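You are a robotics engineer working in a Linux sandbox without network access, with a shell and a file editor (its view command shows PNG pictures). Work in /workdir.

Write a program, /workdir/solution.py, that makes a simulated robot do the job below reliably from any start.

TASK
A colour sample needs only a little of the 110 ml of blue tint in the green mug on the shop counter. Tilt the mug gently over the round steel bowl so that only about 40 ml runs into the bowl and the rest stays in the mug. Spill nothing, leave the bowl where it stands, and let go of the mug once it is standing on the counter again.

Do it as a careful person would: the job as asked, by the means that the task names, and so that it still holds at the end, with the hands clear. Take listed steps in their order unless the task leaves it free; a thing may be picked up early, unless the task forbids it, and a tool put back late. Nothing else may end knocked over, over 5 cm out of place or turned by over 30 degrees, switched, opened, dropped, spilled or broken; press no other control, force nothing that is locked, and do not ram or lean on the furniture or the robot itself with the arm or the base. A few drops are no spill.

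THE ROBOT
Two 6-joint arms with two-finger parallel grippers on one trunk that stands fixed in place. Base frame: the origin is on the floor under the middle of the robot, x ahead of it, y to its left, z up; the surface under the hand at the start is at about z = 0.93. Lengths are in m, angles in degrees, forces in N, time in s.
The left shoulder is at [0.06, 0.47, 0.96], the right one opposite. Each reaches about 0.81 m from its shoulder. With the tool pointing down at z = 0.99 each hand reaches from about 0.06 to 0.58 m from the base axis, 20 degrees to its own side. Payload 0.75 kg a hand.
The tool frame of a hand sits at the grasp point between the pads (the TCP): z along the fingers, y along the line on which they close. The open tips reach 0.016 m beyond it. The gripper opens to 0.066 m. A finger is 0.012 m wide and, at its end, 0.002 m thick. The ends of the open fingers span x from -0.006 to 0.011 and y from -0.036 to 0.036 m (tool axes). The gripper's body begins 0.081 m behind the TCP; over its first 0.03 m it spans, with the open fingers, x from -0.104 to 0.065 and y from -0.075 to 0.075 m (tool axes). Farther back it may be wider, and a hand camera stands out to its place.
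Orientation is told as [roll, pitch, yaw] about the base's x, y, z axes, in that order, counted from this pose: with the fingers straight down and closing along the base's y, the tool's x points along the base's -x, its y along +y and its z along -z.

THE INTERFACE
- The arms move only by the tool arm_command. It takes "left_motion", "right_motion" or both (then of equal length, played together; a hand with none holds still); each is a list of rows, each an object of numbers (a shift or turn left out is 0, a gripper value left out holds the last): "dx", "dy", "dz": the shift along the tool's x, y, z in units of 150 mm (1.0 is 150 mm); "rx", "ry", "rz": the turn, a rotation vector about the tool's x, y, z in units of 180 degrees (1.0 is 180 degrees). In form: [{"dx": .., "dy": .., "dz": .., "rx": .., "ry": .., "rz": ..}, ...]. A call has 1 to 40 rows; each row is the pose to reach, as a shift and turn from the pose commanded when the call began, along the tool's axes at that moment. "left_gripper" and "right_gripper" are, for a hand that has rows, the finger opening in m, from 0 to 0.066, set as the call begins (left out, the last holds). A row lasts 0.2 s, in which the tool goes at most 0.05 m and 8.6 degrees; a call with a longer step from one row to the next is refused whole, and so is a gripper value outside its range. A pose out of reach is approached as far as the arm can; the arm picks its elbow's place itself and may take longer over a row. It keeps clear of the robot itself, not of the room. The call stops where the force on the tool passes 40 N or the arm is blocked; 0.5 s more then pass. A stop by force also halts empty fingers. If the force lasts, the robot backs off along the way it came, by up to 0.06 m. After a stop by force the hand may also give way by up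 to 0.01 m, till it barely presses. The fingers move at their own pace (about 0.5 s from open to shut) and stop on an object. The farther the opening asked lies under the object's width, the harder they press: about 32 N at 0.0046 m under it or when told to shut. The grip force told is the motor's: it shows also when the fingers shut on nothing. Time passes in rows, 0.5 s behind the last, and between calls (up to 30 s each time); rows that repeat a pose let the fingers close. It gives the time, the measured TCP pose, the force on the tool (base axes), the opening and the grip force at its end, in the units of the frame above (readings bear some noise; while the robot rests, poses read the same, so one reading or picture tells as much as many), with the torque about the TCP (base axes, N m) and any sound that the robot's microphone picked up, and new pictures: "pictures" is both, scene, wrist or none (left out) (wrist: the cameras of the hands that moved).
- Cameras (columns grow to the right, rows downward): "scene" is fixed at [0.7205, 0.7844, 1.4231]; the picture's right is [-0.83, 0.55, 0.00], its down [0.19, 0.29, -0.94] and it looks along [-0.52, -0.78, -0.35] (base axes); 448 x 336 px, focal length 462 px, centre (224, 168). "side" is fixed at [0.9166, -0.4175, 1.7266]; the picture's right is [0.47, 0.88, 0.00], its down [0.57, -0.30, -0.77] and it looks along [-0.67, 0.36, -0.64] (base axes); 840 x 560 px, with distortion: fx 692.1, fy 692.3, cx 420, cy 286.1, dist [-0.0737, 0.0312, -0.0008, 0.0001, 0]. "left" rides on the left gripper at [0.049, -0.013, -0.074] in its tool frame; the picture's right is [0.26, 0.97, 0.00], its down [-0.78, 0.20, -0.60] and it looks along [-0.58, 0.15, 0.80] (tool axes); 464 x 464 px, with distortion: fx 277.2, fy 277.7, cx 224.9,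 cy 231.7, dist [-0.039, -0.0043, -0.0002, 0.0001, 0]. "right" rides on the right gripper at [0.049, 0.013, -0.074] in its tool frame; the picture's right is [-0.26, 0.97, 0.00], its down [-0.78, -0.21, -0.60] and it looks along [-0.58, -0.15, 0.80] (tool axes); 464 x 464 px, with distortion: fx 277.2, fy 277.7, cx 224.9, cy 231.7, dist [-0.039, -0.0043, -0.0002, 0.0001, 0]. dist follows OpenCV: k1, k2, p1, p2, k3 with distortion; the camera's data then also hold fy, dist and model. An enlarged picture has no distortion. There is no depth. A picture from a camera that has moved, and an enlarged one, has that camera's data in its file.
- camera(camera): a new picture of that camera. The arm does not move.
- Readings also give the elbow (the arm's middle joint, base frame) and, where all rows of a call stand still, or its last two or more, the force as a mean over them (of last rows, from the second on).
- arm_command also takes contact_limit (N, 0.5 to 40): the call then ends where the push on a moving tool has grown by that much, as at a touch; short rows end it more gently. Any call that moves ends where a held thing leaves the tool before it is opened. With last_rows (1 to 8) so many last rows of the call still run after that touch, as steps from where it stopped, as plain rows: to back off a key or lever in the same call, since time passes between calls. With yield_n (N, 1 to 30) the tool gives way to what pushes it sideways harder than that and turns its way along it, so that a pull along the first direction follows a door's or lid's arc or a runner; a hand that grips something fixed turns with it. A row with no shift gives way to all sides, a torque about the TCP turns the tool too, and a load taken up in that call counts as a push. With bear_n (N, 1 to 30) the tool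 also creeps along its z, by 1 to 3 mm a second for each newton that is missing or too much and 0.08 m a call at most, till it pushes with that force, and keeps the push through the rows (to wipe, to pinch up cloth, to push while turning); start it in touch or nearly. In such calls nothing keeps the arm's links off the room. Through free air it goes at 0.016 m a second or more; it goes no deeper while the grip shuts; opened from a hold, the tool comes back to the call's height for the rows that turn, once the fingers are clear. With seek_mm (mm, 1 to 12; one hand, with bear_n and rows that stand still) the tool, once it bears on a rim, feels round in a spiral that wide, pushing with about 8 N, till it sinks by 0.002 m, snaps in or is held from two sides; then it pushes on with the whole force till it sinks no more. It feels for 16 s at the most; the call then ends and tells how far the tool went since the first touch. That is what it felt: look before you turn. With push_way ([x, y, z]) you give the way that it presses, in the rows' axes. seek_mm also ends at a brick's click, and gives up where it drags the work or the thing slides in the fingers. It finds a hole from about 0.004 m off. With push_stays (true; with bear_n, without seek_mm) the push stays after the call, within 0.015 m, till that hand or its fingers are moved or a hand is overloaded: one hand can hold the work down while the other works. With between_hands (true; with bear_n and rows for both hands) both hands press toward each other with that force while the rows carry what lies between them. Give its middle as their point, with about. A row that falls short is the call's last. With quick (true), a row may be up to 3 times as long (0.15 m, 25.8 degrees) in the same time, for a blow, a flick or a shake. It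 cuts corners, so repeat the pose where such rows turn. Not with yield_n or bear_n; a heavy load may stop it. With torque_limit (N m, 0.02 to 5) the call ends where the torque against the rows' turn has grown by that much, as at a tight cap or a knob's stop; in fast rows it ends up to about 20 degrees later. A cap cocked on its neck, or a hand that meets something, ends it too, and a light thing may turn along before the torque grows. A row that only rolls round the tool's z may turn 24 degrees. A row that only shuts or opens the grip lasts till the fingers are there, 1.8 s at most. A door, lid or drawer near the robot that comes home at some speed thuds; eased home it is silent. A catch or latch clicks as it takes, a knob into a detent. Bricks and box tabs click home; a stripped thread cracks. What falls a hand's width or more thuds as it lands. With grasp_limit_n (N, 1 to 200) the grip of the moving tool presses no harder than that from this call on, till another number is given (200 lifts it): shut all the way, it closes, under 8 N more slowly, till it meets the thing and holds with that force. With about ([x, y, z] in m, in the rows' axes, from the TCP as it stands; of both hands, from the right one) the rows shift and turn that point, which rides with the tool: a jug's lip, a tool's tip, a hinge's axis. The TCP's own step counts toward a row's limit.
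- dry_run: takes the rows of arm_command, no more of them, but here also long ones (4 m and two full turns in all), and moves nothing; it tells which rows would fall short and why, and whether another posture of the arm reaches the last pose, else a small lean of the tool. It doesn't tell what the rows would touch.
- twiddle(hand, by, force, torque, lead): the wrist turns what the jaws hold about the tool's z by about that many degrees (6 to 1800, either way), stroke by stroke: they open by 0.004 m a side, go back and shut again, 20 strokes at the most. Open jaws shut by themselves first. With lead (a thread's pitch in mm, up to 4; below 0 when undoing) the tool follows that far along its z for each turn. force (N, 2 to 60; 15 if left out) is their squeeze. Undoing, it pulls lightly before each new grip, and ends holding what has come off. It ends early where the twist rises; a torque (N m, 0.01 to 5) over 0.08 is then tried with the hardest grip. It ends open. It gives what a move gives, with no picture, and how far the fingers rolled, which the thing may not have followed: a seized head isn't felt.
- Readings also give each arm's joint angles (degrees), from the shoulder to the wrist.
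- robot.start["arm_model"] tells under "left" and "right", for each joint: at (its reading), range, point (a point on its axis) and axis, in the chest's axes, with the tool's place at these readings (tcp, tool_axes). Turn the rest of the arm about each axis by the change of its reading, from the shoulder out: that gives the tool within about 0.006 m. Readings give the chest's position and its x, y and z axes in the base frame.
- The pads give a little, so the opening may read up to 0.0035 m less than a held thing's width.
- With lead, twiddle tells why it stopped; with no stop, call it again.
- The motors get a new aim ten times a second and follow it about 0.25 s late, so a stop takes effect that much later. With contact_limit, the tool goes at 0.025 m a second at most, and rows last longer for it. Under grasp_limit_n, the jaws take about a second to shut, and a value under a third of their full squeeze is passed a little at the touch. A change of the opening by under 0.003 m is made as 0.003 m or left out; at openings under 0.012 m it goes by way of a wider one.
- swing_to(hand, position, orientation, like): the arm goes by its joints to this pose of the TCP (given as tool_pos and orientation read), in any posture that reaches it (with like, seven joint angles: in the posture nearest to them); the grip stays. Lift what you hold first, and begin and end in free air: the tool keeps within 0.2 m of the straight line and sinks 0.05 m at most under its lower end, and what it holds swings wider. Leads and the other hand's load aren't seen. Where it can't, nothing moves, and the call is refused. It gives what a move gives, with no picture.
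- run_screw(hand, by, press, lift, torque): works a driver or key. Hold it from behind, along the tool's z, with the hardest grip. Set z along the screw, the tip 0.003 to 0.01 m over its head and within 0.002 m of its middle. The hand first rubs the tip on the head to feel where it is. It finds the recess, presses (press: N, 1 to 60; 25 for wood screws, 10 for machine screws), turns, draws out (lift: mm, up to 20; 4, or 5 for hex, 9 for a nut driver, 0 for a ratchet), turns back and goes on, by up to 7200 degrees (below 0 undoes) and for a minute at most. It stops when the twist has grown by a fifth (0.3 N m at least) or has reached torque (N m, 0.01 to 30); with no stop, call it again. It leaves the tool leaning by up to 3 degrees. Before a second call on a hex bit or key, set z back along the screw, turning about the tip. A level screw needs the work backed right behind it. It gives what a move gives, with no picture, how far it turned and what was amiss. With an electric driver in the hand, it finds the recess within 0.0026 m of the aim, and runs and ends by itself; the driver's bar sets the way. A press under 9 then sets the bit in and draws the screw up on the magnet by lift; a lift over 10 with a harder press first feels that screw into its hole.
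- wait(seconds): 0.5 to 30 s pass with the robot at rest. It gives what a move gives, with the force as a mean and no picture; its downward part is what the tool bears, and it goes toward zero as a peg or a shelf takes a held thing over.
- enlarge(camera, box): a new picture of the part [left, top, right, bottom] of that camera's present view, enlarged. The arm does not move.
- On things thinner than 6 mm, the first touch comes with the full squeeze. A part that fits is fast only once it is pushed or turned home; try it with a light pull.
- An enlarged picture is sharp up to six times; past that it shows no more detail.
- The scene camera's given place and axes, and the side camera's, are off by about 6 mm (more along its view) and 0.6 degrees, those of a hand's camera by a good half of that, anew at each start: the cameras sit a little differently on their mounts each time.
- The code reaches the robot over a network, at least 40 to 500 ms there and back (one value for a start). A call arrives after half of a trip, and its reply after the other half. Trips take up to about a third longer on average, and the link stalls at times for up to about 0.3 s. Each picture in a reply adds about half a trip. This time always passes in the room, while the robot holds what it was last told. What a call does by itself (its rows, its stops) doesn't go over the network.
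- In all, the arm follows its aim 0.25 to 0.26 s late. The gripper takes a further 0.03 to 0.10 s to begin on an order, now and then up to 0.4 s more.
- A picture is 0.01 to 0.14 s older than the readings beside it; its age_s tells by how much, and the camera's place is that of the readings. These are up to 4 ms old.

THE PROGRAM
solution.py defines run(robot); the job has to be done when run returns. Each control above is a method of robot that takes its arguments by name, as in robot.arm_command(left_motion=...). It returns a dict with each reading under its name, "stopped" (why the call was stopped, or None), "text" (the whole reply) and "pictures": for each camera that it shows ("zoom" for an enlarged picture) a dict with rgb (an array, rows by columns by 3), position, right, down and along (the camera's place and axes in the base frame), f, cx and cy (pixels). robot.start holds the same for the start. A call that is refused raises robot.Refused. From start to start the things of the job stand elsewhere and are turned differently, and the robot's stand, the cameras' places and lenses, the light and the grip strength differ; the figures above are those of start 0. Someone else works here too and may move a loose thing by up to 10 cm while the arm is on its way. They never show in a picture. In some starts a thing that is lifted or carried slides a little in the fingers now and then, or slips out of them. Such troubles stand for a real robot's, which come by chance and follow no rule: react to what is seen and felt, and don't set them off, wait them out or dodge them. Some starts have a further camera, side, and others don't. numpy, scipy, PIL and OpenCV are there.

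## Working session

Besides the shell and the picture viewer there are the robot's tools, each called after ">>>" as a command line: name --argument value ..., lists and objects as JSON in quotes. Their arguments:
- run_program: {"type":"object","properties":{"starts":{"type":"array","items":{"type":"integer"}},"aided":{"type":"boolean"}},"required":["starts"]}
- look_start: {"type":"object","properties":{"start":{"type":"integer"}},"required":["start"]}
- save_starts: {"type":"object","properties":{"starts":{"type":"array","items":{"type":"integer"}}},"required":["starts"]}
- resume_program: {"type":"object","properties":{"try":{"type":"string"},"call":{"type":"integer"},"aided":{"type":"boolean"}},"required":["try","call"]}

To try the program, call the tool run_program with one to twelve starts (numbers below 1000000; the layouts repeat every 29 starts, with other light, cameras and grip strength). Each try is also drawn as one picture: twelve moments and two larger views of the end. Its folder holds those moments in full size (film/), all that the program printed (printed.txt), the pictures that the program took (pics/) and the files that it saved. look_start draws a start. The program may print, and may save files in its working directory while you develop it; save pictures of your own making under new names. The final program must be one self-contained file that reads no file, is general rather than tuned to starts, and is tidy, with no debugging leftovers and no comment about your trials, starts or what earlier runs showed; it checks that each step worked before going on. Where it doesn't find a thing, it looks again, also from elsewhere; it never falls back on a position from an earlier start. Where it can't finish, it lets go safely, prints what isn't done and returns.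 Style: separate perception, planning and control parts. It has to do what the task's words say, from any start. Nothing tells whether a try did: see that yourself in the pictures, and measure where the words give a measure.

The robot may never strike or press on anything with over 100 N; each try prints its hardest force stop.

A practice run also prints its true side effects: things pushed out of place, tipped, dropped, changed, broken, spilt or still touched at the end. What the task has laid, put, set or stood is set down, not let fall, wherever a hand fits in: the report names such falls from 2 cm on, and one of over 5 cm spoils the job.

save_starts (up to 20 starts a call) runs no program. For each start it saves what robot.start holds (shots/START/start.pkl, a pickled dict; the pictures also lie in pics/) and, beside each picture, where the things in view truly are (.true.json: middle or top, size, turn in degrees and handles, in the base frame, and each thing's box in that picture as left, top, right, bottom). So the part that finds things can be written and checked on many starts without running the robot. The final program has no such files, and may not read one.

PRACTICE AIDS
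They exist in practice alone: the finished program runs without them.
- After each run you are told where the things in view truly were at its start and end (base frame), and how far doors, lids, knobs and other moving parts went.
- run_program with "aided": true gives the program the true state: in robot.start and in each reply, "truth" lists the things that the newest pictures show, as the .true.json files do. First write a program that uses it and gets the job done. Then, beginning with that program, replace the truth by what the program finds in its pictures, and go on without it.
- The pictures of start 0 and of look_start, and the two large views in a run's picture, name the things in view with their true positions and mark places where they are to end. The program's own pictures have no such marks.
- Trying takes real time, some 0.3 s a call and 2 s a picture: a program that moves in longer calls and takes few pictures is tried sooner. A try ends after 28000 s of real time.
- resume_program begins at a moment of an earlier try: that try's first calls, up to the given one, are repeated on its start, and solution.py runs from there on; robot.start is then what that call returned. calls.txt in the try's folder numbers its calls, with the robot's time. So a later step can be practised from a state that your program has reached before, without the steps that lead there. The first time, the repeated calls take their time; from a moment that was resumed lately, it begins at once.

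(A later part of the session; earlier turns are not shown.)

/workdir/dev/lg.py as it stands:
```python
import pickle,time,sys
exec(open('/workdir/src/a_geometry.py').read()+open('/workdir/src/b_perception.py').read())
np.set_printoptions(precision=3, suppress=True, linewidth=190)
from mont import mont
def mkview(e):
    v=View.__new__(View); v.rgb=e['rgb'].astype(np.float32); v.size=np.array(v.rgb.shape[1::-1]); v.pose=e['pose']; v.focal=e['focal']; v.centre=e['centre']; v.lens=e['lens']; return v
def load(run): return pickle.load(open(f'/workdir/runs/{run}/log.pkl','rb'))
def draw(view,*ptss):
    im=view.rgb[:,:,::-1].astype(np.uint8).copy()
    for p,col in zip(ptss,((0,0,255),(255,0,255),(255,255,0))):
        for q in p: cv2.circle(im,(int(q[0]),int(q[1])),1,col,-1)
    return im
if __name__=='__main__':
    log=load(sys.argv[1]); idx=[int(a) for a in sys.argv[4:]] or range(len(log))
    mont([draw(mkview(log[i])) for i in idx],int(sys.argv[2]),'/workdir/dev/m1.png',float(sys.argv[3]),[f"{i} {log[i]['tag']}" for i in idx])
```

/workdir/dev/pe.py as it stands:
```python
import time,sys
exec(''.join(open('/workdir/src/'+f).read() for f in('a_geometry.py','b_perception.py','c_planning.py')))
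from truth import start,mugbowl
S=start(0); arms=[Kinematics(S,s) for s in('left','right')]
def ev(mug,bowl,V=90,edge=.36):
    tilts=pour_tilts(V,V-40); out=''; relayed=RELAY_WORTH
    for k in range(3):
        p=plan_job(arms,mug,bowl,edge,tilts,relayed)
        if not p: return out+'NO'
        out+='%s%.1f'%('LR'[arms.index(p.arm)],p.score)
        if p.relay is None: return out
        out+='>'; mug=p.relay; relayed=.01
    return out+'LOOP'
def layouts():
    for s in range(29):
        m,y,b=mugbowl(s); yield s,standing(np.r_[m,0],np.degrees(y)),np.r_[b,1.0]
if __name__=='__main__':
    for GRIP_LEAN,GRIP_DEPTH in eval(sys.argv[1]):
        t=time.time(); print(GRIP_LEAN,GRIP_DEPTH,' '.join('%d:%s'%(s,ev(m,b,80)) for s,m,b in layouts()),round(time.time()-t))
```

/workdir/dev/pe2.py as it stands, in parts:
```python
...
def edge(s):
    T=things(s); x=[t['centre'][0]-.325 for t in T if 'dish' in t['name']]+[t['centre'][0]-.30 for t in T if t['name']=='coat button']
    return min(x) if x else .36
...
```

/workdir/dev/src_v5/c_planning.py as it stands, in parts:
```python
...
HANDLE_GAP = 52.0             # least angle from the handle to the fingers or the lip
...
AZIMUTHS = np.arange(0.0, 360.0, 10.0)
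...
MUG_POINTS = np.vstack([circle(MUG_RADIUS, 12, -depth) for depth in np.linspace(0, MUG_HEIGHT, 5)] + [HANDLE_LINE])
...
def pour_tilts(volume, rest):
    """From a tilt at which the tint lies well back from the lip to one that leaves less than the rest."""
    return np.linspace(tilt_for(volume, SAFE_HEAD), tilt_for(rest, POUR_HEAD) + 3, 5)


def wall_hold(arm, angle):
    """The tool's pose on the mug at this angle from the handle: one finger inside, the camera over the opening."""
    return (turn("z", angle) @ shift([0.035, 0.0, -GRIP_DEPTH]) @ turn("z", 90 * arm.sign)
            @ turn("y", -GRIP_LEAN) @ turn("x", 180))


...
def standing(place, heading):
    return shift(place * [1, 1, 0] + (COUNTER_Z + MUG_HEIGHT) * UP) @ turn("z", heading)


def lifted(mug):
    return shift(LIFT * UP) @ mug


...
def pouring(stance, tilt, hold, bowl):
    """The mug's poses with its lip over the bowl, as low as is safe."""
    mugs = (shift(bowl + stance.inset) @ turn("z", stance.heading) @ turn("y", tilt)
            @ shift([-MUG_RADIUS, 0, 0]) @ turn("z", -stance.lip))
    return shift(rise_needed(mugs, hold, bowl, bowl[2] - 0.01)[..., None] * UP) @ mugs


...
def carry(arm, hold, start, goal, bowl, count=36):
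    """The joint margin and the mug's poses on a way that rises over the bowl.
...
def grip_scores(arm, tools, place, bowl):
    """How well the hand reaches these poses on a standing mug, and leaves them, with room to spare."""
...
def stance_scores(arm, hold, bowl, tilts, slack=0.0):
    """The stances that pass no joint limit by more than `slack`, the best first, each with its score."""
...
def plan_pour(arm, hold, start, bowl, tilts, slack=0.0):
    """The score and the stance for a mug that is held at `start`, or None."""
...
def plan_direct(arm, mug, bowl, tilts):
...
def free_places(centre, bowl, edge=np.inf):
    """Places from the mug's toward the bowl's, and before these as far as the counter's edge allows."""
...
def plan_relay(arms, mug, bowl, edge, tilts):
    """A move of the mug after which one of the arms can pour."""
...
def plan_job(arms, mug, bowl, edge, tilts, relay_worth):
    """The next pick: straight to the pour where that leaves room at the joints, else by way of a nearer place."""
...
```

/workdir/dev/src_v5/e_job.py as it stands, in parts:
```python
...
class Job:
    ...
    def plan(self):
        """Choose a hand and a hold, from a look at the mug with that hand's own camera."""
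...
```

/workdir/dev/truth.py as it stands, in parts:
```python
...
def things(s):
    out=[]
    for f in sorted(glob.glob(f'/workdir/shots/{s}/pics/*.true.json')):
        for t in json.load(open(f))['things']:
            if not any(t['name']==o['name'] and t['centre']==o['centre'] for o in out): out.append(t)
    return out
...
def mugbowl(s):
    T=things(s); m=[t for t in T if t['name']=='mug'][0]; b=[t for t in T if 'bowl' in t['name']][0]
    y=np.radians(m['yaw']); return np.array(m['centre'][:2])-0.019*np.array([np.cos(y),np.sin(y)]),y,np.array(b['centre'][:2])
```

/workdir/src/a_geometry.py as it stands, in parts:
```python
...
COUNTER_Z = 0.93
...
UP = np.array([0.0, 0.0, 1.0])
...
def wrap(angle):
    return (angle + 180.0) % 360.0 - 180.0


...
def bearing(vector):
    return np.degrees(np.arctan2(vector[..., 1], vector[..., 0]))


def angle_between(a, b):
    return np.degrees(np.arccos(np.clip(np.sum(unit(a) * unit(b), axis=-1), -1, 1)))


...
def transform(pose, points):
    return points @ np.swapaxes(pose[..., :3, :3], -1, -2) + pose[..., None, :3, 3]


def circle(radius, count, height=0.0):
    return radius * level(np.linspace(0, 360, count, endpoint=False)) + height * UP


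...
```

```bash
cd /workdir/runs; for s in 203 206 207; do echo == $s; grep -v servo 027_start$s/full.txt | cut -c1-260 | grep -v "^ *[0-9]* mug\|bowl " | head -48; done
```

```text
== 203
  24 plan left score 7.8 az -60 (array([0.379, 0.034]), 70)
  49   hold r33.8 d16.8 lean -23.2/1.5 az-60 w7.0 tilt 2.0 true None F8 q [ 24   8  93  19  67 116]
  52   hold r34.7 d16.1 lean -19.5/-1.8 az-58 w6.1 tilt 2.5 true None F13 q [ 25   8  91  17  70 118]
  55   hold r34.7 d16.2 lean -19.5/-1.9 az-58 w6.1 tilt 3.0 true None F20 q [ 26   8  86  14  76 121]
  55 bowlcheck same
  58   hold r38.2 d-13.0 lean -24.5/-6.4 az-49 w3.5 tilt 6.4 true None F19 q [ 37  17  74  14  75 134]
Beginning anew: the mug has slid in the fingers.
  60   hold r37.6 d-7.5 lean -26.9/-8.2 az-49 w3.5 tilt 9.6 true None F16 q [ 37  17  74  14  75 134]
  92 plan left score 7.8 az -70 (array([0.381, 0.031]), 70)
 119   hold r34.1 d17.9 lean -23.5/0.8 az-71 w7.8 tilt 2.2 true None F4 q [ 35  22  73  17  72 123]
 122   hold r34.4 d17.5 lean -22.1/-0.6 az-71 w7.8 tilt 2.7 true None F13 q [ 35  22  69  16  76 125]
 124   hold r34.3 d17.5 lean -22.0/-0.6 az-71 w7.8 tilt 2.5 true None F25 q [ 36  23  67  16  78 126]
 124 bowlcheck same
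 128   hold r34.3 d17.6 lean -22.0/-0.7 az-71 w7.8 tilt 0.3 true None F29 q [ 45  33  50  16  82 136]
 175 plan right score 8.9 az -130 False
 204   hold r33.9 d17.7 lean 23.3/2.1 az-129 w7.5 tilt 1.3 true None F16 q [  58   32   57  -13   71 -155]
 207   hold r35.3 d9.3 lean 21.1/-0.0 az-137 w4.9 tilt 2.5 true None F28 q [  59   34   49  -13   78 -156]
 209   hold r35.3 d9.3 lean 21.0/-0.1 az-137 w4.9 tilt 2.7 true None F33 q [  59   36   44  -13   84 -157]
 209 bowlcheck same
Beginning anew: the right arm was stopped: stopped in row 7 (right hand): the held thing left the tool; the commanded pose is now the measured one.
While freeing the hand, the mug has slipped out of the fingers.
 268 plan right score 5.6 az -120 False
 296   hold r33.4 d17.3 lean 23.7/-0.1 az-119 w7.2 tilt 2.6 true None F6 q [  53   29   61   -9   68 -162]
 298   hold r34.2 d16.7 lean 20.1/-1.9 az-122 w6.4 tilt 4.4 true None F31 q [  53   30   57   -9   73 -163]
 301   hold r34.2 d16.6 lean 20.1/-1.9 az-121 w6.4 tilt 3.0 true None F33 q [  53   32   51   -7   79 -164]
 301 bowlcheck same
 305   hold r34.4 d16.0 lean 17.9/-2.2 az-122 w5.8 tilt 13.7 true None F13 q [  53   30   41  -18   89 -163]
 308   hold r34.4 d16.1 lean 17.9/-2.3 az-122 w5.8 tilt 33.7 true None F33 q [  55   25   50  -40   90 -159]
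 311   hold r34.4 d16.2 lean 18.0/-2.4 az-122 w5.8 tilt 54.1 true None F26 q [  56   21   68  -61   87 -148]
 313 bowlcheck same
 313 BOWL lip [-7.  6.  0.] coarse [-1. -1. -3.]
 313 stance lip -155 heading 130 inset 0 [54. 61. 67. 73. 80.]
 313   hold r34.3 d16.2 lean 18.0/-2.3 az-122 w5.8 tilt 54.2 true None F25 q [  55   21   69  -61   86 -149]
 313 METER tilt 52.6 bias 0.8 up [-0.3  0.7]
 320   hold r34.4 d16.1 lean 18.0/-2.1 az-122 w5.8 tilt 62.8 true None F4 q [  58   22   73  -70   88 -143]
 320 METER tilt 61.4 bias 0.2 up [-0.3  1.3]
 324   hold r34.4 d16.1 lean 18.0/-2.2 az-122 w5.8 tilt 66.7 true None F3 q [  59   24   74  -74   89 -143]
 324 V 83.5 tilt 65.3 head 0.1
 326   hold r34.4 d16.0 lean 17.9/-2.0 az-122 w5.8 tilt 69.1 true None F5 q [  59   24   75  -76   89 -142]
 326 V 83.2 tilt 67.8 head 2.4
 329   hold r34.4 d16.1 lean 18.1/-2.0 az-122 w5.8 tilt 71.5 true None F3 q [  60   25   76  -78   90 -141]
 329 V 82.6 tilt 70.2 head 4.4
 331   hold r34.4 d16.1 lean 18.2/-1.9 az-122 w5.8 tilt 74.0 true None F4 q [  60   26   76  -80   91 -141]
 331 V 76.9 tilt 72.8 head 5.5
 333   hold r34.4 d16.0 lean 17.8/-2.1 az-122 w5.8 tilt 74.3 true None F2 q [  60   26   76  -80   91 -141]
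 333 V 71.6 tilt 72.9 head 4.7
 336   hold r34.4 d16.1 lean 18.2/-1.8 az-122 w5.8 tilt 75.5 true None F4 q [  61   26   77  -82   92 -140]
 336 V 66.4 tilt 74.5 head 5.0
== 206
  25 plan left score 10.3 az 120 False
  37   hold r33.4 d18.2 lean -23.2/1.8 az119 w7.5 tilt 2.9 true None F13 q [  44   17   80  -21   67 -131]
  39   hold r34.6 d17.2 lean -17.6/-2.0 az122 w6.0 tilt 8.6 true None F23 q [  45   18   74  -21   73 -133]
  42   hold r34.6 d17.3 lean -17.8/-2.1 az122 w6.0 tilt 3.3 true None F16 q [  42   19   70  -14   77 -136]
  42 bowlcheck same
  46   hold r34.7 d17.2 lean -17.6/-1.9 az122 w6.0 tilt 19.2 true None F19 q [  52   24   62  -27   73 -146]
Beginning anew: the left arm was stopped: stopped in row 5 (left hand): the held thing left the tool; the commanded pose is now the measured one.
While freeing the hand, the mug has slipped out of the fingers.
Giving up: the mug was not found.
Not done: about 0 ml of 40 ml have been poured.
== 207
  27 plan left score 7.7 az 120 (array([ 0.37 , -0.012]), -40)
  41   hold r34.2 d15.1 lean -23.8/-0.8 az122 w6.7 tilt 0.8 true None F9 q [  42   -1  103  -12   56 -151]
  44   hold r35.8 d5.6 lean -22.4/-3.6 az126 w5.7 tilt 2.7 true None F13 q [  43   -1  100  -12   61 -152]
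  46   hold r35.8 d5.7 lean -22.3/-3.8 az126 w5.7 tilt 1.5 true None F12 q [  42   -2   99  -10   63 -153]
  46 bowlcheck same
Beginning anew: the mug has slid in the fingers.
  48   hold r35.8 d5.8 lean -22.4/-3.9 az126 w5.7 tilt 1.5 true None F12 q [  42   -2   99  -10   63 -153]
  74 plan left score 7.8 az 110 (array([ 0.381, -0.024]), -40)
  85   hold r34.0 d16.7 lean -23.3/0.9 az110 w7.6 tilt 0.7 true None F9 q [  42   -1  104  -12   55 -154]
  87   hold r34.3 d16.4 lean -22.7/-0.3 az109 w7.6 tilt 2.4 true None F14 q [  42   -1  100  -11   61 -155]
  89   hold r34.3 d16.4 lean -22.7/-0.3 az109 w7.6 tilt 0.9 true None F10 q [  41   -1   99   -9   61 -157]
  89 bowlcheck same
  93   hold r34.2 d16.6 lean -22.6/-0.5 az109 w7.6 tilt 1.2 true None F18 q [  52   14   80  -13   68 -146]
  96   hold r34.3 d16.3 lean -22.6/-0.2 az109 w7.6 tilt 0.3 true None F30 q [  59   32   52  -14   78 -141]
 125 plan right score 13.5 az -60 False
 146   hold r34.1 d15.7 lean 24.1/0.4 az-61 w7.6 tilt 2.3 true None F9 q [  60   25   67  -21   81 -105]
 148   hold r34.3 d15.6 lean 23.2/-0.8 az-61 w7.6 tilt 2.3 true None F28 q [  60   26   61  -21   88 -108]
 151   hold r34.3 d15.5 lean 23.1/-0.8 az-61 w7.6 tilt 2.2 true None F29 q [  60   26   63  -20   85 -107]
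 151 bowlcheck same
Beginning anew: the right arm was stopped: stopped in row 12 (right hand): the held thing left the tool; the commanded pose is now the measured one.
While freeing the hand, the mug has slipped out of the fingers.
Giving up: the standing mug's handle and contents could not be made out.
Not done: about 0 ml of 40 ml have been poured.
```

View /workdir/runs/027_start206/film.png

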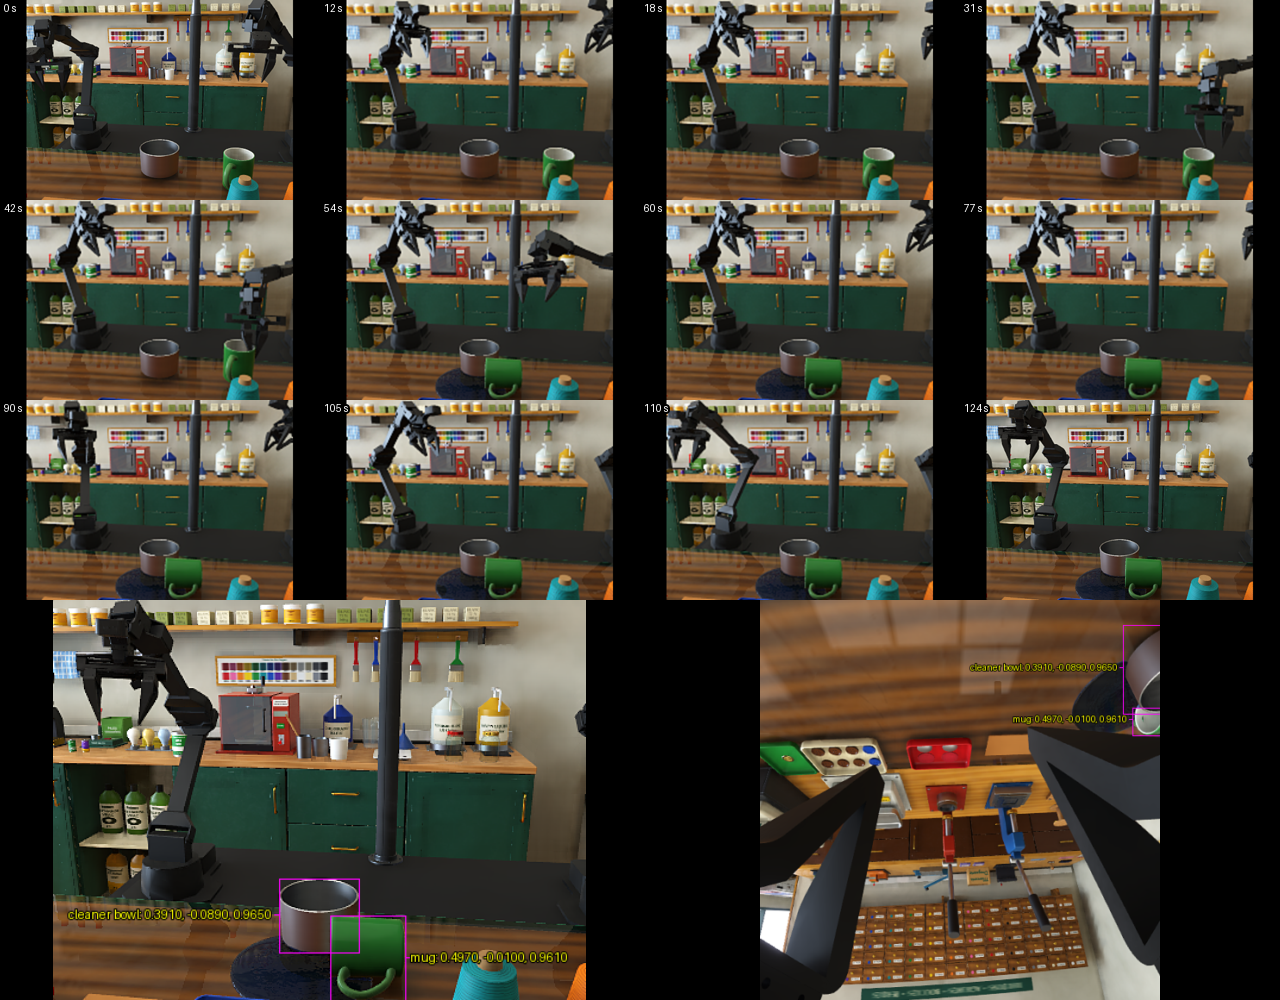

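```bash
cd /workdir/dev; cat > sl.py <<'E'
from lg import *
import glob
for r in sorted(glob.glob('/workdir/runs/0*/log.pkl')):
    run=r.split('/')[-2]
    if run<sys.argv[1]: continue
    L=load(run); prev=None; out=[]; picks=0
    for e in L:
        if e['tag']=='servo': prev=None
        if e['tag']=='cmd' and e['stopped'] and 'left the tool' in e['stopped'] and prev is not None:
            m=e['pose']@np.linalg.inv(prev[0]); low=transform(m,circle(.039,24,-.095))[:,2].min()-prev[1]
            out.append('t%.0f OUT from d%.0f (h%.0f tilt%.0f)'%(e['t'],-1e3*prev[0][2,3],1e3*low,angle_between(m[:3,2],UP))); prev=None
        if e['tag'] in('hold','meter') and 'tool' in e:
            G=np.linalg.inv(e['mug'])@e['tool']
            if prev is None: z0=transform(e['mug'],circle(.039,24,-.095))[:,2].mean(); picks+=1
            else:
                z0=prev[1]; d=np.linalg.norm((G-prev[0])[:3,3])
                if d>.0035:
                    low=transform(e['mug'],circle(.039,24,-.095))[:,2].min()-z0
                    out.append('t%.0f d%.0f>%.0f (%.0f; h%.0f tilt%.0f)'%(e['t'],-1e3*prev[0][2,3],-1e3*G[2,3],1e3*d,1e3*low,angle_between(e['mug'][:3,2],UP)))
            prev=G,z0
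    print(run,'picks',picks,' | '.join(out))
E
python3 sl.py 016; cat e8.py | head -70
```

```text
016_start14 picks 1 
016_start29 picks 1 
016_start5 picks 1 
016_start6 picks 1 
017_start14 picks 1 
017_start29 picks 1 
017_start4 picks 10 t497 d20>18 (4; h18 tilt8)
017_start6 picks 1 
018_start26 picks 2 t47 d23>20 (5; h8 tilt10) | t55 d21>3 (18; h5 tilt7) | t112 d21>19 (5; h5 tilt8)
018_start29 picks 1 
018_start5 picks 1 t32 d21>19 (4; h10 tilt10)
019_start116 picks 1 
019_start117 picks 3 t200 d20>17 (5; h7 tilt11) | t294 d21>18 (5; h6 tilt11)
019_start123 picks 2 t52 d20>19 (5; h0 tilt13)
019_start124 picks 2 t122 d21>20 (4; h7 tilt14)
019_start132 picks 2 
019_start136 picks 2 
019_start137 picks 4 
019_start139 picks 1 
019_start142 picks 2 
019_start143 picks 2 
020_start117 picks 2 
020_start123 picks 3 t53 d18>16 (4; h12 tilt13) | t125 d20>19 (4; h9 tilt11)
020_start124 picks 2 
020_start137 picks 6 t129 d18>-3 (22; h0 tilt4) | t218 d14>2 (14; h1 tilt4)
020_start139 picks 1 
020_start26 picks 2 
020_start5 picks 1 
020_start6 picks 2 t75 d18>-14 (34; h-0 tilt1)
021_start0 picks 2 t45 d18>-9 (28; h-3 tilt6)
021_start1 picks 3 t134 d18>17 (4; h11 tilt6) | t337 d21>19 (4; h17 tilt7)
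021_start123 picks 4 
021_start137 picks 2 
021_start26 picks 2 
021_start27 picks 2 
021_start4 picks 2 
021_start7 picks 2 
022_start1 picks 1 
022_start123 picks 2 t52 d17>15 (4; h8 tilt12)
023_start123 picks 2 t52 d17>15 (4; h5 tilt11)
024_start123 picks 2 t98 d21>19 (6; h8 tilt17)
024_start137 picks 5 t1945 d19>14 (5; h7 tilt17)
027_start203 picks 4 t58 d16>-13 (30; h-5 tilt6) | t60 d-13>-8 (6; h-2 tilt10) | t207 d18>9 (10; h9 tilt2) | t212 OUT from d9 (h77 tilt5)
027_start204 picks 2 
027_start205 picks 1 t63 d18>17 (4; h8 tilt8)
027_start206 picks 1 t48 OUT from d17 (h54 tilt26)
027_start207 picks 3 t44 d15>6 (10; h3 tilt3) | t155 OUT from d16 (h108 tilt6)
027_start208 picks 1 
027_start209 picks 1 
027_start210 picks 2 t144 d17>-4 (23; h2 tilt6) | t204 d17>-7 (25; h-3 tilt7)
027_start211 picks 4 t145 d17>-8 (26; h8 tilt1)
027_start212 picks 1 t50 d18>16 (4; h20 tilt10) | t143 d14>10 (4; h30 tilt19)
027_start213 picks 1 
027_start214 picks 1 t119 d14>10 (4; h81 tilt52)

def run(robot):
    global GRIP_LEAN,GRIP_DEPTH
    import io,contextlib
    j=Job(Proxy(robot))
    T=robot.start['truth']; T=T['things'] if isinstance(T,dict) else T
    m=[t for t in T if t['name']=='mug'][0]; b=[t for t in T if 'bowl' in t['name']][0]
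    j.bowl=np.r_[b['centre'][:2],1.0]; j.mug=standing(np.r_[m['centre'][:2],1.025]-0.019*level(m['yaw']),m['yaw'])
    Hand.refit=_rf; out=[]; rng=np.random.default_rng(3); place=j.mug[:3,3].copy()
    def short(h):
        G=h.hold; t=np.cross(UP,level(bearing(G[:3,3]))); return '%.0f/%.0f'%(abs(np.degrees(np.arcsin(G[:3,2]@t))),-1e3*G[2,3])
    f=open('full.txt','w'); h=j.hands[0]
    for GRIP_LEAN,GRIP_DEPTH in GRIPS:
        s='grip %d/%d:'%(GRIP_LEAN,GRIP_DEPTH*1e3)
        with contextlib.redirect_stdout(f):
          try:
            j.inspect_mug(h)
            an=AZIMUTHS[np.abs(wrap(AZIMUTHS))>=HANDLE_GAP]; holds=wall_hold(h.arm,an); sc=grip_scores(h.arm,j.mug@holds,j.mug[:3,3],j.bowl)
            k=rng.choice(np.flatnonzero(sc>=min(8,sc.max()))); s+=' az%.0f'%an[k]
            j.home=h.pick(j.mug,holds[k]); s+=' spin%.0f w%.1f '%(wrap(bearing(h.hold[:3,3])-bearing(holds[k][:3,3])),h.opening*1e3)+short(h)
            base=h.pose
            for i in range(3):
                if False: pass
                else:
                    for q in range(6): h.move(shift([0,-0.07*(q%2==0),0])@base,STEADY)
                h.check_hold(); s+=' '+short(h)
            j.home[:2,3]=place[:2]
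            h.bring(lifted(np.array([h.mug@shift([0,0,-LIFT]),j.home])),STEADY); h.stand_mug(j.home); j.mug=standing(place,bearing(j.mug[:3,0]))
          except Trouble as t:
            s+=' LOST '+str(t)[20:75]+' '+h.reading['text'][-200:].replace('\n',' ')*0
            if not h.at_mug: out.append(s); break
            h.withdraw()
          except NotFound: out.append(s+' gone'); break
        out.append(s)
    print('\n'.join(out))
    pickle.dump(LOG,open('log.pkl','wb'))
GRIPS=[(26,.020),(26,.029),(15,.032)]*2
```

```bash
cd /workdir/dev; cat truth.py; cat mont.py; ls ../shots | wc -l; ls ../shots/*/pics/*side.png | tr '\n' ' '
```

```text
import pickle,json,glob,numpy as np
def things(s):
    out=[]
    for f in sorted(glob.glob(f'/workdir/shots/{s}/pics/*.true.json')):
        for t in json.load(open(f))['things']:
            if not any(t['name']==o['name'] and t['centre']==o['centre'] for o in out): out.append(t)
    return out
def start(s): return pickle.load(open(f'/workdir/shots/{s}/start.pkl','rb'))
def mugbowl(s):
    T=things(s); m=[t for t in T if t['name']=='mug'][0]; b=[t for t in T if 'bowl' in t['name']][0]
    y=np.radians(m['yaw']); return np.array(m['centre'][:2])-0.019*np.array([np.cos(y),np.sin(y)]),y,np.array(b['centre'][:2])
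import sys,cv2,numpy as np
def mont(files,cols,out,scale=1.0,labels=None):
    ims=[cv2.imread(f) if isinstance(f,str) else f for f in files]
    h=max(i.shape[0] for i in ims); w=max(i.shape[1] for i in ims)
    rows=(len(ims)+cols-1)//cols
    M=np.zeros((rows*h,cols*w,3),np.uint8)
    for k,i in enumerate(ims):
        i=i.copy()
        t=labels[k] if labels else (files[k][-28:] if isinstance(files[k],str) else str(k))
        cv2.putText(i,t,(3,14),0,0.5,(0,0,0),3);cv2.putText(i,t,(3,14),0,0.5,(0,255,255),1)
        M[k//cols*h:k//cols*h+i.shape[0],k%cols*w:k%cols*w+i.shape[1]]=i
    if scale!=1: M=cv2.resize(M,None,fx=scale,fy=scale,interpolation=cv2.INTER_AREA if scale<1 else cv2.INTER_CUBIC)
    cv2.imwrite(out,M)
if __name__=='__main__':
    mont(sys.argv[4:],int(sys.argv[2]),sys.argv[1],float(sys.argv[3]))
40
../shots/0/pics/000_side.png ../shots/1/pics/000_side.png ../shots/10/pics/000_side.png ../shots/11/pics/000_side.png ../shots/12/pics/000_side.png ../shots/13/pics/000_side.png ../shots/14/pics/000_side.png ../shots/15/pics/000_side.png ../shots/16/pics/000_side.png ../shots/17/pics/000_side.png ../shots/18/pics/000_side.png ../shots/19/pics/000_side.png ../shots/2/pics/000_side.png ../shots/20/pics/000_side.png ../shots/21/pics/000_side.png ../shots/22/pics/000_side.png ../shots/23/pics/000_side.png ../shots/24/pics/000_side.png ../shots/25/pics/000_side.png ../shots/26/pics/000_side.png ../shots/27/pics/000_side.png ../shots/28/pics/000_side.png ../shots/29/pics/000_side.png ../shots/3/pics/000_side.png ../shots/30/pics/000_side.png ../shots/31/pics/000_side.png ../shots/32/pics/000_side.png ../shots/33/pics/000_side.png ../shots/34/pics/000_side.png ../shots/35/pics/000_side.png ../shots/36/pics/000_side.png ../shots/37/pics/000_side.png ../shots/38/pics/000_side.png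 ../shots/39/pics/000_side.png ../shots/4/pics/000_side.png ../shots/5/pics/000_side.png ../shots/6/pics/000_side.png ../shots/7/pics/000_side.png ../shots/8/pics/000_side.png ../shots/9/pics/000_side.png 
```

```bash
cd /workdir/dev; python3 mont.py m1.png 3 0.62 ../shots/{0,4,10,19,20,16}/pics/000_side.png; python3 - <<'E'
from truth import *
for s in range(29):
    m,y,b=mugbowl(s)
    T=[t for t in things(s) if t['name'] not in('mug','cleaner bowl')]
    d=sorted((np.linalg.norm(np.array(t['centre'][:2])-b)-max(t['size'][:2])/2,t['name'],np.round(np.array(t['centre'][:2])-b,2).tolist()) for t in T)
    print(s,[(round(a,2),n[:10],c) for a,n,c in d[:2]])
E
```

```text
0 [(np.float64(0.28), 'blank dish', [0.15, -0.33]), (np.float64(0.31), 'button bla', [0.13, -0.3])]
1 [(np.float64(0.28), 'blank dish', [0.2, -0.29]), (np.float64(0.3), 'button bla', [0.18, -0.26])]
2 [(np.float64(0.2), 'leather lu', [0.15, -0.21]), (np.float64(0.22), 'wool cone', [0.16, 0.21])]
3 [(np.float64(0.24), 'leather lu', [0.23, -0.21]), (np.float64(0.36), 'wool cone', [0.23, 0.33])]
4 [(np.float64(0.25), 'blank dish', [0.21, -0.25]), (np.float64(0.27), 'button bla', [0.18, -0.23])]
5 [(np.float64(0.29), 'wool cone', [0.14, 0.3]), (np.float64(0.36), 'blank dish', [0.15, -0.41])]
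6 [(np.float64(0.31), 'wool cone', [0.22, 0.28]), (np.float64(0.33), 'blank dish', [0.23, -0.34])]
7 [(np.float64(0.33), 'button bla', [0.23, -0.26]), (np.float64(0.43), 'coat butto', [0.22, -0.39])]
8 [(np.float64(0.2), 'leather lu', [0.26, -0.08]), (np.float64(0.3), 'blank dish', [0.27, -0.26])]
9 [(np.float64(0.19), 'wool cone', [0.13, 0.19]), (np.float64(0.23), 'leather lu', [0.12, -0.26])]
10 [(np.float64(0.17), 'wool cone', [0.15, 0.15]), (np.float64(0.26), 'wool cone', [0.15, 0.26])]
11 [(np.float64(0.35), 'blank dish', [0.27, -0.33]), (np.float64(0.38), 'button bla', [0.25, -0.31])]
12 [(np.float64(0.3), 'button dis', [0.23, -0.3]), (np.float64(0.3), 'coat butto', [0.2, -0.24])]
13 [(np.float64(0.32), 'wool cone', [0.24, 0.27]), (np.float64(0.39), 'blank dish', [0.28, -0.37])]
14 [(np.float64(0.27), 'wool cone', [0.23, 0.22]), (np.float64(0.36), 'wool cone', [0.23, 0.33])]
15 [(np.float64(0.29), 'wool cone', [0.22, 0.25]), (np.float64(0.38), 'blank dish', [0.23, -0.4])]
16 [(np.float64(0.21), 'leather lu', [0.27, -0.04]), (np.float64(0.24), 'eyelet dis', [0.28, 0.1])]
17 [(np.float64(0.28), 'blank dish', [0.27, -0.23]), (np.float64(0.29), 'wool cone', [0.15, 0.3])]
18 [(np.float64(0.31), 'button bla', [0.24, -0.22]), (np.float64(0.4), 'button dis', [0.27, -0.41])]
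19 [(np.float64(0.22), 'leather lu', [0.15, -0.25]), (np.float64(0.24), 'wool cone', [0.15, 0.24])]
20 [(np.float64(0.18), 'blank dish', [0.19, -0.17]), (np.float64(0.2), 'button bla', [0.17, -0.14])]
21 [(np.float64(0.3), 'button bla', [0.2, -0.25]), (np.float64(0.41), 'wool cone', [0.17, 0.42])]
22 [(np.float64(0.25), 'leather lu', [0.25, -0.2]), (np.float64(0.37), 'wool cone', [0.25, 0.32])]
23 [(np.float64(0.27), 'blank dish', [0.14, -0.32]), (np.float64(0.3), 'button bla', [0.12, -0.29])]
24 [(np.float64(0.23), 'wool cone', [0.19, 0.2]), (np.float64(0.29), 'blank dish', [0.17, -0.33])]
25 [(np.float64(0.31), 'blank dish', [0.25, -0.29]), (np.float64(0.32), 'wool cone', [0.24, 0.27])]
26 [(np.float64(0.25), 'blank dish', [0.2, -0.26]), (np.float64(0.28), 'button bla', [0.18, -0.24])]
27 [(np.float64(0.2), 'leather lu', [0.22, -0.16]), (np.float64(0.33), 'blank dish', [0.23, -0.34])]
28 [(np.float64(0.21), 'wool cone', [0.19, 0.18]), (np.float64(0.28), 'button bla', [0.18, -0.24])]
```

View /workdir/dev/m1.png

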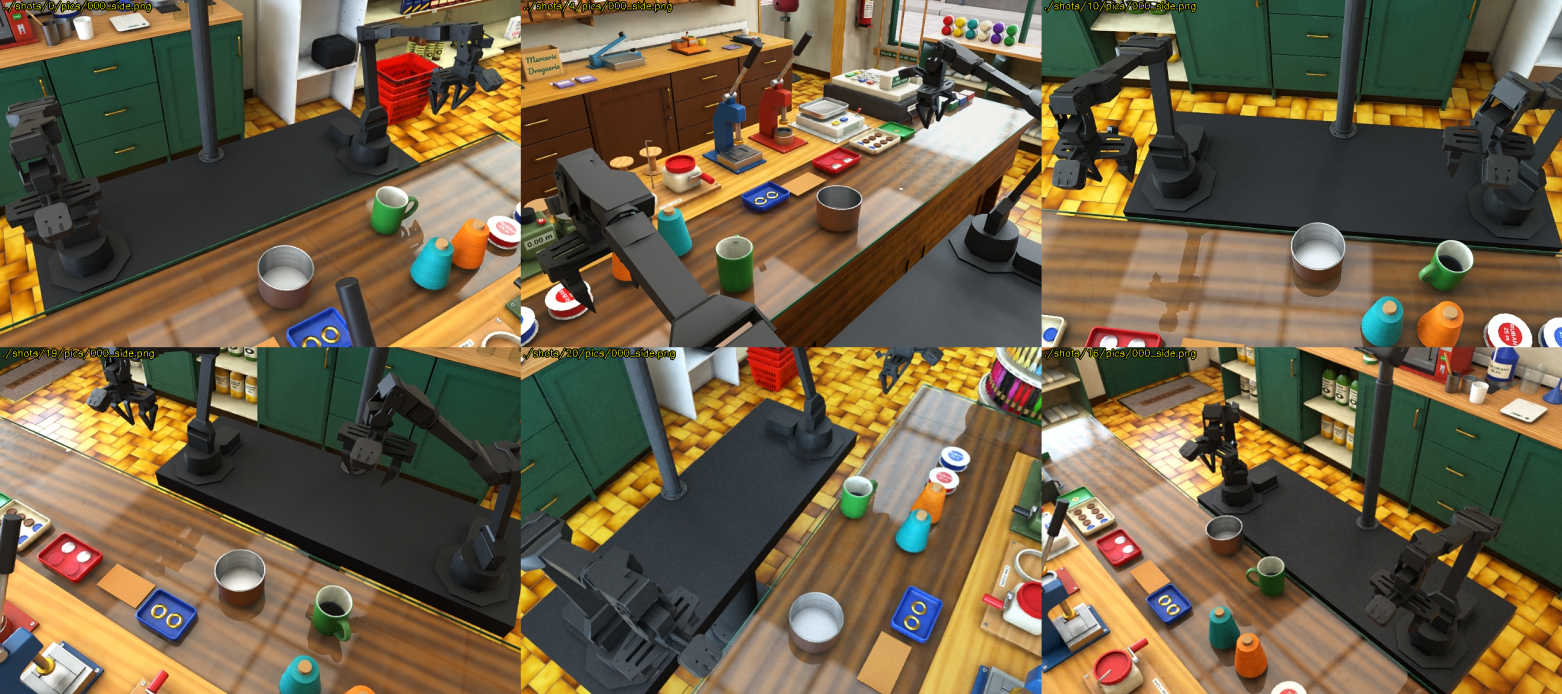

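```bash
cd /workdir
grep -v servo runs/027_start210/full.txt | head -40 | cut -c1-150; cd dev; cat > pe3.py <<'E'
from pe import *
m,b=[(m,b) for s,m,b in layouts() if s==7][0]
for x in (.39,.40,.412):
  for gap in (.115,.125,.135):
    y=b[1]+np.sqrt(gap**2-(x-b[0])**2); p=np.array([x,y,1.025])
    print(x,gap,round(y,3),[round(float(grip_scores(a,standing(p,AZIMUTHS)@wall_hold(a,0),p,b).max()),1) for a in arms],[round(float(np.linalg.norm((p-a.shoulder)[:2])),3) for a in arms])
for V in(75,110):
  for a in arms:
    t=pour_tilts(V,V-40)
    print(V,[(round(s,1),round(wrap(st.lip-bearing(wall_hold(a,180)[:3,3]))),st.heading,round(1e3*np.linalg.norm(st.inset))) for s,st in stance_scores(a,wall_hold(a,180),b,t)[:8]])
E
python3 pe3.py
```

```text
  16 bowl [ 0.435 -0.104  1.   ] [array([ 0.43 , -0.107]), array([ 0.44 , -0.108])]
  27 mug left [0.5   0.174] hdl 88 V 85.8 rest 45.8
  27 mug left [0.5   0.174] hdl 88 V 86.5 rest 46.5
  27 mug left [0.5   0.174] hdl 88 V 85.7 rest 45.7
Beginning anew: no arm reaches both the mug and the bowl.
  45 bowl [ 0.435 -0.104  1.   ] [array([ 0.43 , -0.106]), array([ 0.439, -0.108])]
  52 mug left [0.502 0.174] hdl 88 V 86.8 rest 46.8
  52 mug left [0.502 0.173] hdl 88 V 86.0 rest 46.0
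  52 mug left [0.502 0.173] hdl 88 V 86.3 rest 46.3
Beginning anew: no arm reaches both the mug and the bowl.
  66 bowl [ 0.435 -0.104  1.   ] [array([ 0.431, -0.106]), array([ 0.44 , -0.108])]
  74 mug left [0.502 0.173] hdl 88 V 85.9 rest 45.9
  74 mug left [0.502 0.173] hdl 88 V 86.0 rest 46.0
  74 mug left [0.502 0.173] hdl 88 V 86.9 rest 46.9
Beginning anew: no arm reaches both the mug and the bowl.
  87 bowl [ 0.435 -0.104  1.   ] [array([ 0.429, -0.107]), array([ 0.44 , -0.108])]
  96 mug left [0.501 0.173] hdl 88 V 86.5 rest 46.5
  96 mug left [0.501 0.173] hdl 88 V 86.2 rest 46.2
  96 mug left [0.501 0.173] hdl 88 V 85.7 rest 45.7
Beginning anew: no arm reaches both the mug and the bowl.
 110 bowl [ 0.435 -0.104  1.   ] [array([ 0.43 , -0.107]), array([ 0.44 , -0.108])]
 118 mug left [0.501 0.174] hdl 88 V 86.3 rest 46.3
 118 mug left [0.501 0.174] hdl 86 V 85.8 rest 45.8
 118 plan left score 0.6 az 60 False
 136   hold r34.5 d17.0 lean -24.1/0.8 az58 w8.0 tilt 5.1 true None F13 q [ 40  31  58 -19  94 -85]
 138   hold r34.6 d16.9 lean -22.8/-0.8 az58 w8.0 tilt 4.9 true None F32 q [ 40  32  51 -19 100 -87]
 140   hold r34.6 d17.0 lean -23.1/-0.5 az58 w8.0 tilt 6.1 true None F33 q [ 40  32  54 -18  97 -86]
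 140 bowlcheck same
 144   hold r37.4 d-4.2 lean -23.0/-6.3 az71 w5.1 tilt 6.4 true None F24 q [  45   32   51  -17   92 -109]
Beginning anew: the mug has slid in the fingers.
 146   hold r37.4 d-3.8 lean -23.3/-6.6 az71 w5.1 tilt 6.7 true None F25 q [  45   32   51  -17   92 -109]
 164 bowl [ 0.435 -0.104  1.   ] [array([ 0.431, -0.106]), array([ 0.439, -0.108])]
 172 mug left [0.488 0.109] hdl 70 V 87.3 rest 47.3
 172 plan left score 1.2 az -60 (array([0.411, 0.109]), 70)
 199   hold r33.6 d17.8 lean -23.9/2.3 az-62 w8.0 tilt 7.6 true None F11 q [ 29  41  42  24  83 131]
 202   hold r35.0 d16.9 lean -19.8/-0.0 az-58 w6.1 tilt 8.4 true None F13 q [ 29  39  43  23  82 132]
 204   hold r37.4 d-7.0 lean -21.1/-4.7 az-49 w3.8 tilt 7.1 true None F38 q [ 30  37  42  21  81 133]
 204 bowlcheck same
Beginning anew: the mug has slid in the fingers.
 207   hold r37.2 d-4.9 lean -21.7/-5.9 az-49 w3.8 tilt 6.5 true None F34 q [ 30  37  42  21  81 133]
0.39 0.115 0.003 [22.7, -0.1] [0.571, 0.577]
0.39 0.125 0.014 [26.0, 4.2] [0.563, 0.586]
0.39 0.135 0.025 [26.9, 8.7] [0.554, 0.595]
0.4 0.115 0.007 [21.7, 1.0] [0.574, 0.586]
0.4 0.125 0.018 [25.1, 4.3] [0.566, 0.595]
0.4 0.135 0.028 [25.5, 9.3] [0.558, 0.603]
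0.412 0.115 0.01 [20.0, 1.6] [0.579, 0.596]
0.412 0.125 0.021 [23.3, 5.3] [0.571, 0.604]
0.412 0.135 0.031 [23.9, 4.1] [0.563, 0.612]
75 [(np.float64(7.3), 125, np.float64(170.0), 24), (np.float64(7.2), 125, np.float64(160.0), 24), (np.float64(6.4), 125, np.float64(180.0), 24), (np.float64(2.6), 125, np.float64(160.0), 12), (np.float64(2.3), 125, np.float64(170.0), 12), (np.float64(2.1), 125, np.float64(190.0), 24)]
75 [(np.float64(11.5), -125, np.float64(160.0), 0), (np.float64(11.4), -125, np.float64(250.0), 0), (np.float64(11.1), -125, np.float64(170.0), 0), (np.float64(11.1), -125, np.float64(260.0), 0), (np.float64(11.1), -125, np.float64(150.0), 0), (np.float64(10.8), -125, np.float64(240.0), 0), (np.float64(10.6), -125, np.float64(140.0), 0), (np.float64(10.6), -125, np.float64(270.0), 0)]
110 [(np.float64(5.1), 125, np.float64(170.0), 24), (np.float64(4.9), 125, np.float64(160.0), 24), (np.float64(3.4), 125, np.float64(180.0), 24)]
110 [(np.float64(11.7), -125, np.float64(160.0), 0), (np.float64(11.3), -125, np.float64(150.0), 0), (np.float64(11.2), -125, np.float64(250.0), 0), (np.float64(11.1), -125, np.float64(170.0), 0), (np.float64(10.8), -125, np.float64(240.0), 0), (np.float64(10.8), -125, np.float64(140.0), 0), (np.float64(10.7), -125, np.float64(260.0), 0), (np.float64(10.4), -125, np.float64(180.0), 0)]
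```

```bash
cd /workdir/dev; cat > pe4.py <<'E'
from pe import *
np.set_printoptions(precision=1,suppress=True,linewidth=200)
m=standing(np.array([.501,.174,0]),88); b=np.array([.435,-.104,1]); t=pour_tilts(86,46); L,R=arms
an=AZIMUTHS[np.abs(wrap(AZIMUTHS))>=HANDLE_GAP]
print('L pick',dict(zip(an.astype(int).tolist(),grip_scores(L,m@wall_hold(L,an),m[:3,3],b).round().tolist())))
for e in(.36,.37):
  p=free_places(m[:3,3],b,e)[-1]; print(p)
  for a in arms: print(grip_scores(a,standing(p,AZIMUTHS)@wall_hold(a,0),p,b).round())
  for h in AZIMUTHS:
    pl=plan_direct(R,standing(p,h),b,t)
    if pl: print(h,round(pl.score,1),round(bearing(pl.hold[:3,3])),end=' | ')
  print()
E
python3 pe4.py; python3 - <<'E'
import sys; sys.path.insert(0,'/workdir/dev')
from lg import *
for e in load('027_start210'):
    if e['tag']=='stand': print(e['mug'][:3,3]); break
E
```

```text
L pick {60: -2.0, 70: -28.0, 80: -28.0, 90: -28.0, 100: -28.0, 110: -28.0, 120: -28.0, 130: -28.0, 140: -28.0, 150: -28.0, 160: -28.0, 170: -28.0, 180: -28.0, 190: -31.0, 200: -33.0, 210: -33.0, 220: -31.0, 230: -28.0, 240: -28.0, 250: -28.0, 260: -28.0, 270: -4.0, 280: 8.0, 290: 17.0, 300: 24.0}
[0.4 0.  1. ]
[  2.  12.  16.   5.  -8.  -2.  11.  24.  25.  21.  15.   6.  -7. -28. -28. -28. -28. -28. -28. -38. -35. -36. -32. -28. -28. -28. -28. -28. -31. -33. -33. -30. -28. -28. -28. -14.]
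[-36. -37. -28. -28. -28. -30. -33. -33. -31. -28. -28. -28. -28. -28. -28. -28. -28. -28. -28. -28. -28. -28. -28. -28. -28. -28. -28. -22.  -5.   0.   2.   1. -10. -22. -34. -35.]
0.0 1.9 -60 | 10.0 1.9 -70 | 20.0 1.9 -80 | 30.0 1.9 -90 | 40.0 1.9 -100 | 50.0 1.9 -110 | 60.0 1.9 -120 | 70.0 1.9 -130 | 80.0 1.9 -140 | 90.0 1.9 -150 | 100.0 1.9 -160 | 110.0 1.9 -170 | 120.0 1.9 180 | 130.0 1.2 180 | 180.0 0.4 110 | 190.0 1.9 110 | 200.0 1.9 100 | 210.0 1.9 90 | 220.0 1.9 80 | 230.0 1.9 70 | 240.0 1.9 60 | 250.0 1.2 60 | 350.0 0.4 -60 | 
[0.4 0.  1. ]
[ -3.   8.  14.   5.  -7.  -3.  10.  23.  23.  19.  12.   3. -12. -28. -28. -28. -28. -28. -31. -42. -30. -37. -28. -28. -28. -28. -28. -28. -31. -33. -33. -30. -28. -28. -28. -28.]
[-41. -32. -28. -28. -28. -30. -33. -33. -31. -28. -28. -28. -28. -28. -28. -28. -28. -28. -28. -28. -28. -28. -28. -28. -28. -28. -28. -28. -10.  -4.  -2.  -3. -15. -27. -37. -31.]

[0.5   0.174 1.021]
```

```bash
cd /workdir/dev; cat > pe5.py <<'E'
from pe import *
from truth import things
from multiprocessing import Pool
L={s:(m,b) for s,m,b in layouts()}
def edge(s):
    T=things(s); x=[t['centre'][0]-.325 for t in T if 'dish' in t['name']]+[t['centre'][0]-.30 for t in T if t['name']=='coat button']
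    return min(x) if x else .36
def expo(mugs):
    low=transform(mugs,MUG_POINTS)[...,2].min(axis=1)-COUNTER_Z
    bad=(low>.04)|(angle_between(mugs[:,:3,2],UP)>15)
    c=transform(mugs,np.array([[0,0,-.04]]))[:,0]; d=np.linalg.norm(np.diff(c,axis=0),axis=1)
    return d[~bad[1:]].sum(),d[bad[1:]].sum()
def desc(p,mug,b,t):
    sc,st=plan_pour(p.arm,p.hold,lifted(mug),b,t)
    mg,mugs=carry(p.arm,p.hold,lifted(mug),pouring(st,t[0],p.hold,b),b)
    return '%s%4.1f lip%4.0f hd%4.0f in%2.0f low %3.0f risky %3.0f'%('LR'[arms.index(p.arm)],p.score,abs(wrap(st.lip-bearing(p.hold[:3,3]))),st.heading,1e3*np.linalg.norm(st.inset),*(1e3*np.array(expo(mugs))))
def job(s,V=95):
    m,b=L[s]; t=pour_tilts(V,V-40); o='%2d '%s
    p=plan_direct(arms[0],m,b,t); o+=desc(p,m,b,t) if p else '-'*44
    r=plan_relay(arms,m,b,edge(s)+.006,t)
    if r:
        q=plan_job(arms,r.relay,b,edge(s)+.006,t,.01); o+='  || relay %4.1f %s > '%(r.score,r.relay[:2,3].round(2))+(desc(q,r.relay,b,t) if q and q.relay is None else 'NO')
    return o
if __name__=='__main__':
    print('\n'.join(Pool(2).map(job,eval(sys.argv[1]))))
E
python3 pe5.py "range(29)"
```

```text
 0 L 7.3 lip 125 hd 170 in24 low 180 risky 191  || relay 12.0 [0.38 0.03] > R 6.0 lip 155 hd 130 in 0 low  15 risky 237
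 1 L 5.4 lip 125 hd 160 in24 low 165 risky 195  || relay 12.0 [0.39 0.02] > R13.4 lip 155 hd 140 in 0 low  26 risky 222
 2 L11.8 lip 140 hd 120 in 0 low  55 risky 242  || relay 12.0 [0.39 0.17] > L11.8 lip 140 hd 120 in 0 low  55 risky 242
 3 L11.2 lip 140 hd 180 in 0 low  59 risky 183  || relay 11.6 [0.46 0.13] > L11.6 lip 140 hd 180 in 0 low  60 risky 181
 4 --------------------------------------------  || relay 12.0 [ 0.37 -0.01] > R12.4 lip 155 hd 140 in 0 low  23 risky 234
 5 L12.9 lip 155 hd 220 in 0 low 217 risky 156  || relay 12.0 [0.39 0.4 ] > L12.9 lip 155 hd 220 in 0 low 217 risky 156
 6 L12.5 lip 140 hd 190 in 0 low 144 risky 201  || relay 12.0 [0.36 0.28] > L12.5 lip 140 hd 190 in 0 low 144 risky 201
 7 --------------------------------------------  || relay  6.6 [0.42 0.17] > L 6.6 lip 125 hd 170 in24 low 124 risky 176
 8 --------------------------------------------  || relay 11.8 [0.36 0.04] > R12.5 lip 155 hd 140 in 0 low  94 risky 237
 9 L 9.1 lip 155 hd 130 in24 low 142 risky 216  || relay 11.9 [0.45 0.27] > L11.9 lip 140 hd 190 in 0 low 147 risky 169
10 L12.6 lip 140 hd 190 in 0 low 125 risky 196  || relay 12.0 [0.34 0.24] > L12.6 lip 140 hd 190 in 0 low 125 risky 196
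11 L11.5 lip 140 hd 170 in 0 low 149 risky 163  || relay 11.8 [0.49 0.18] > L11.7 lip 140 hd 170 in 0 low 149 risky 164
12 L10.0 lip 140 hd 180 in12 low 186 risky 178  || relay 10.0 [0.43 0.25] > L10.0 lip 140 hd 180 in12 low 186 risky 178
13 L12.8 lip 155 hd 200 in 0 low  35 risky 110  || relay 12.0 [0.39 0.07] > L12.8 lip 155 hd 200 in 0 low  35 risky 110
14 L13.3 lip 155 hd 220 in 0 low 224 risky 114  || relay 11.9 [0.37 0.36] > L13.3 lip 155 hd 220 in 0 low 224 risky 115
15 L12.3 lip 140 hd 190 in 0 low 169 risky 159  || relay 12.0 [0.43 0.26] > L12.3 lip 140 hd 190 in 0 low 169 risky 159
16 --------------------------------------------  || relay 12.0 [0.32 0.01] > R12.3 lip 155 hd 150 in 0 low  77 risky 214
17 L11.8 lip 155 hd 120 in 0 low 141 risky 240  || relay 11.9 [0.34 0.2 ] > L11.8 lip 155 hd 120 in 0 low 141 risky 239
18 L11.2 lip 140 hd 170 in 0 low 107 risky 154  || relay 11.7 [0.37 0.12] > L11.3 lip 140 hd 170 in 0 low  95 risky 178
19 L 9.2 lip 125 hd 180 in12 low  94 risky 171  || relay  9.2 [0.46 0.18] > L 9.2 lip 125 hd 180 in12 low  95 risky 171
20 --------------------------------------------  || relay 12.0 [0.39 0.02] > R13.4 lip 155 hd 130 in 0 low  81 risky 248
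21 --------------------------------------------  || relay  6.8 [0.42 0.02] > R 6.0 lip 170 hd 120 in 0 low   8 risky 240
22 L12.0 lip 140 hd 180 in 0 low 123 risky 187  || relay 12.0 [0.36 0.17] > L12.0 lip 140 hd 180 in 0 low 117 risky 190
23 L 2.0 lip 125 hd 170 in24 low 126 risky 166  || relay 11.9 [0.38 0.03] > R 8.5 lip 140 hd 150 in 0 low  18 risky 226
24 L12.8 lip 155 hd 130 in 0 low 118 risky 220  || relay 12.0 [0.45 0.26] > L12.8 lip 155 hd 130 in 0 low 105 risky 234
25 L10.0 lip 140 hd 170 in12 low 246 risky 213  || relay 12.0 [0.37 0.01] > R13.1 lip 140 hd 160 in 0 low  19 risky 202
26 --------------------------------------------  || relay  3.5 [0.38 0.  ] > R13.4 lip 155 hd 130 in 0 low  38 risky 242
27 --------------------------------------------  || relay 12.0 [0.37 0.04] > R12.8 lip 155 hd 130 in 0 low  38 risky 240
28 L12.2 lip 140 hd 190 in 0 low  68 risky 134  || relay 12.0 [0.49 0.16] > L12.2 lip 140 hd 190 in 0 low  68 risky 134
```

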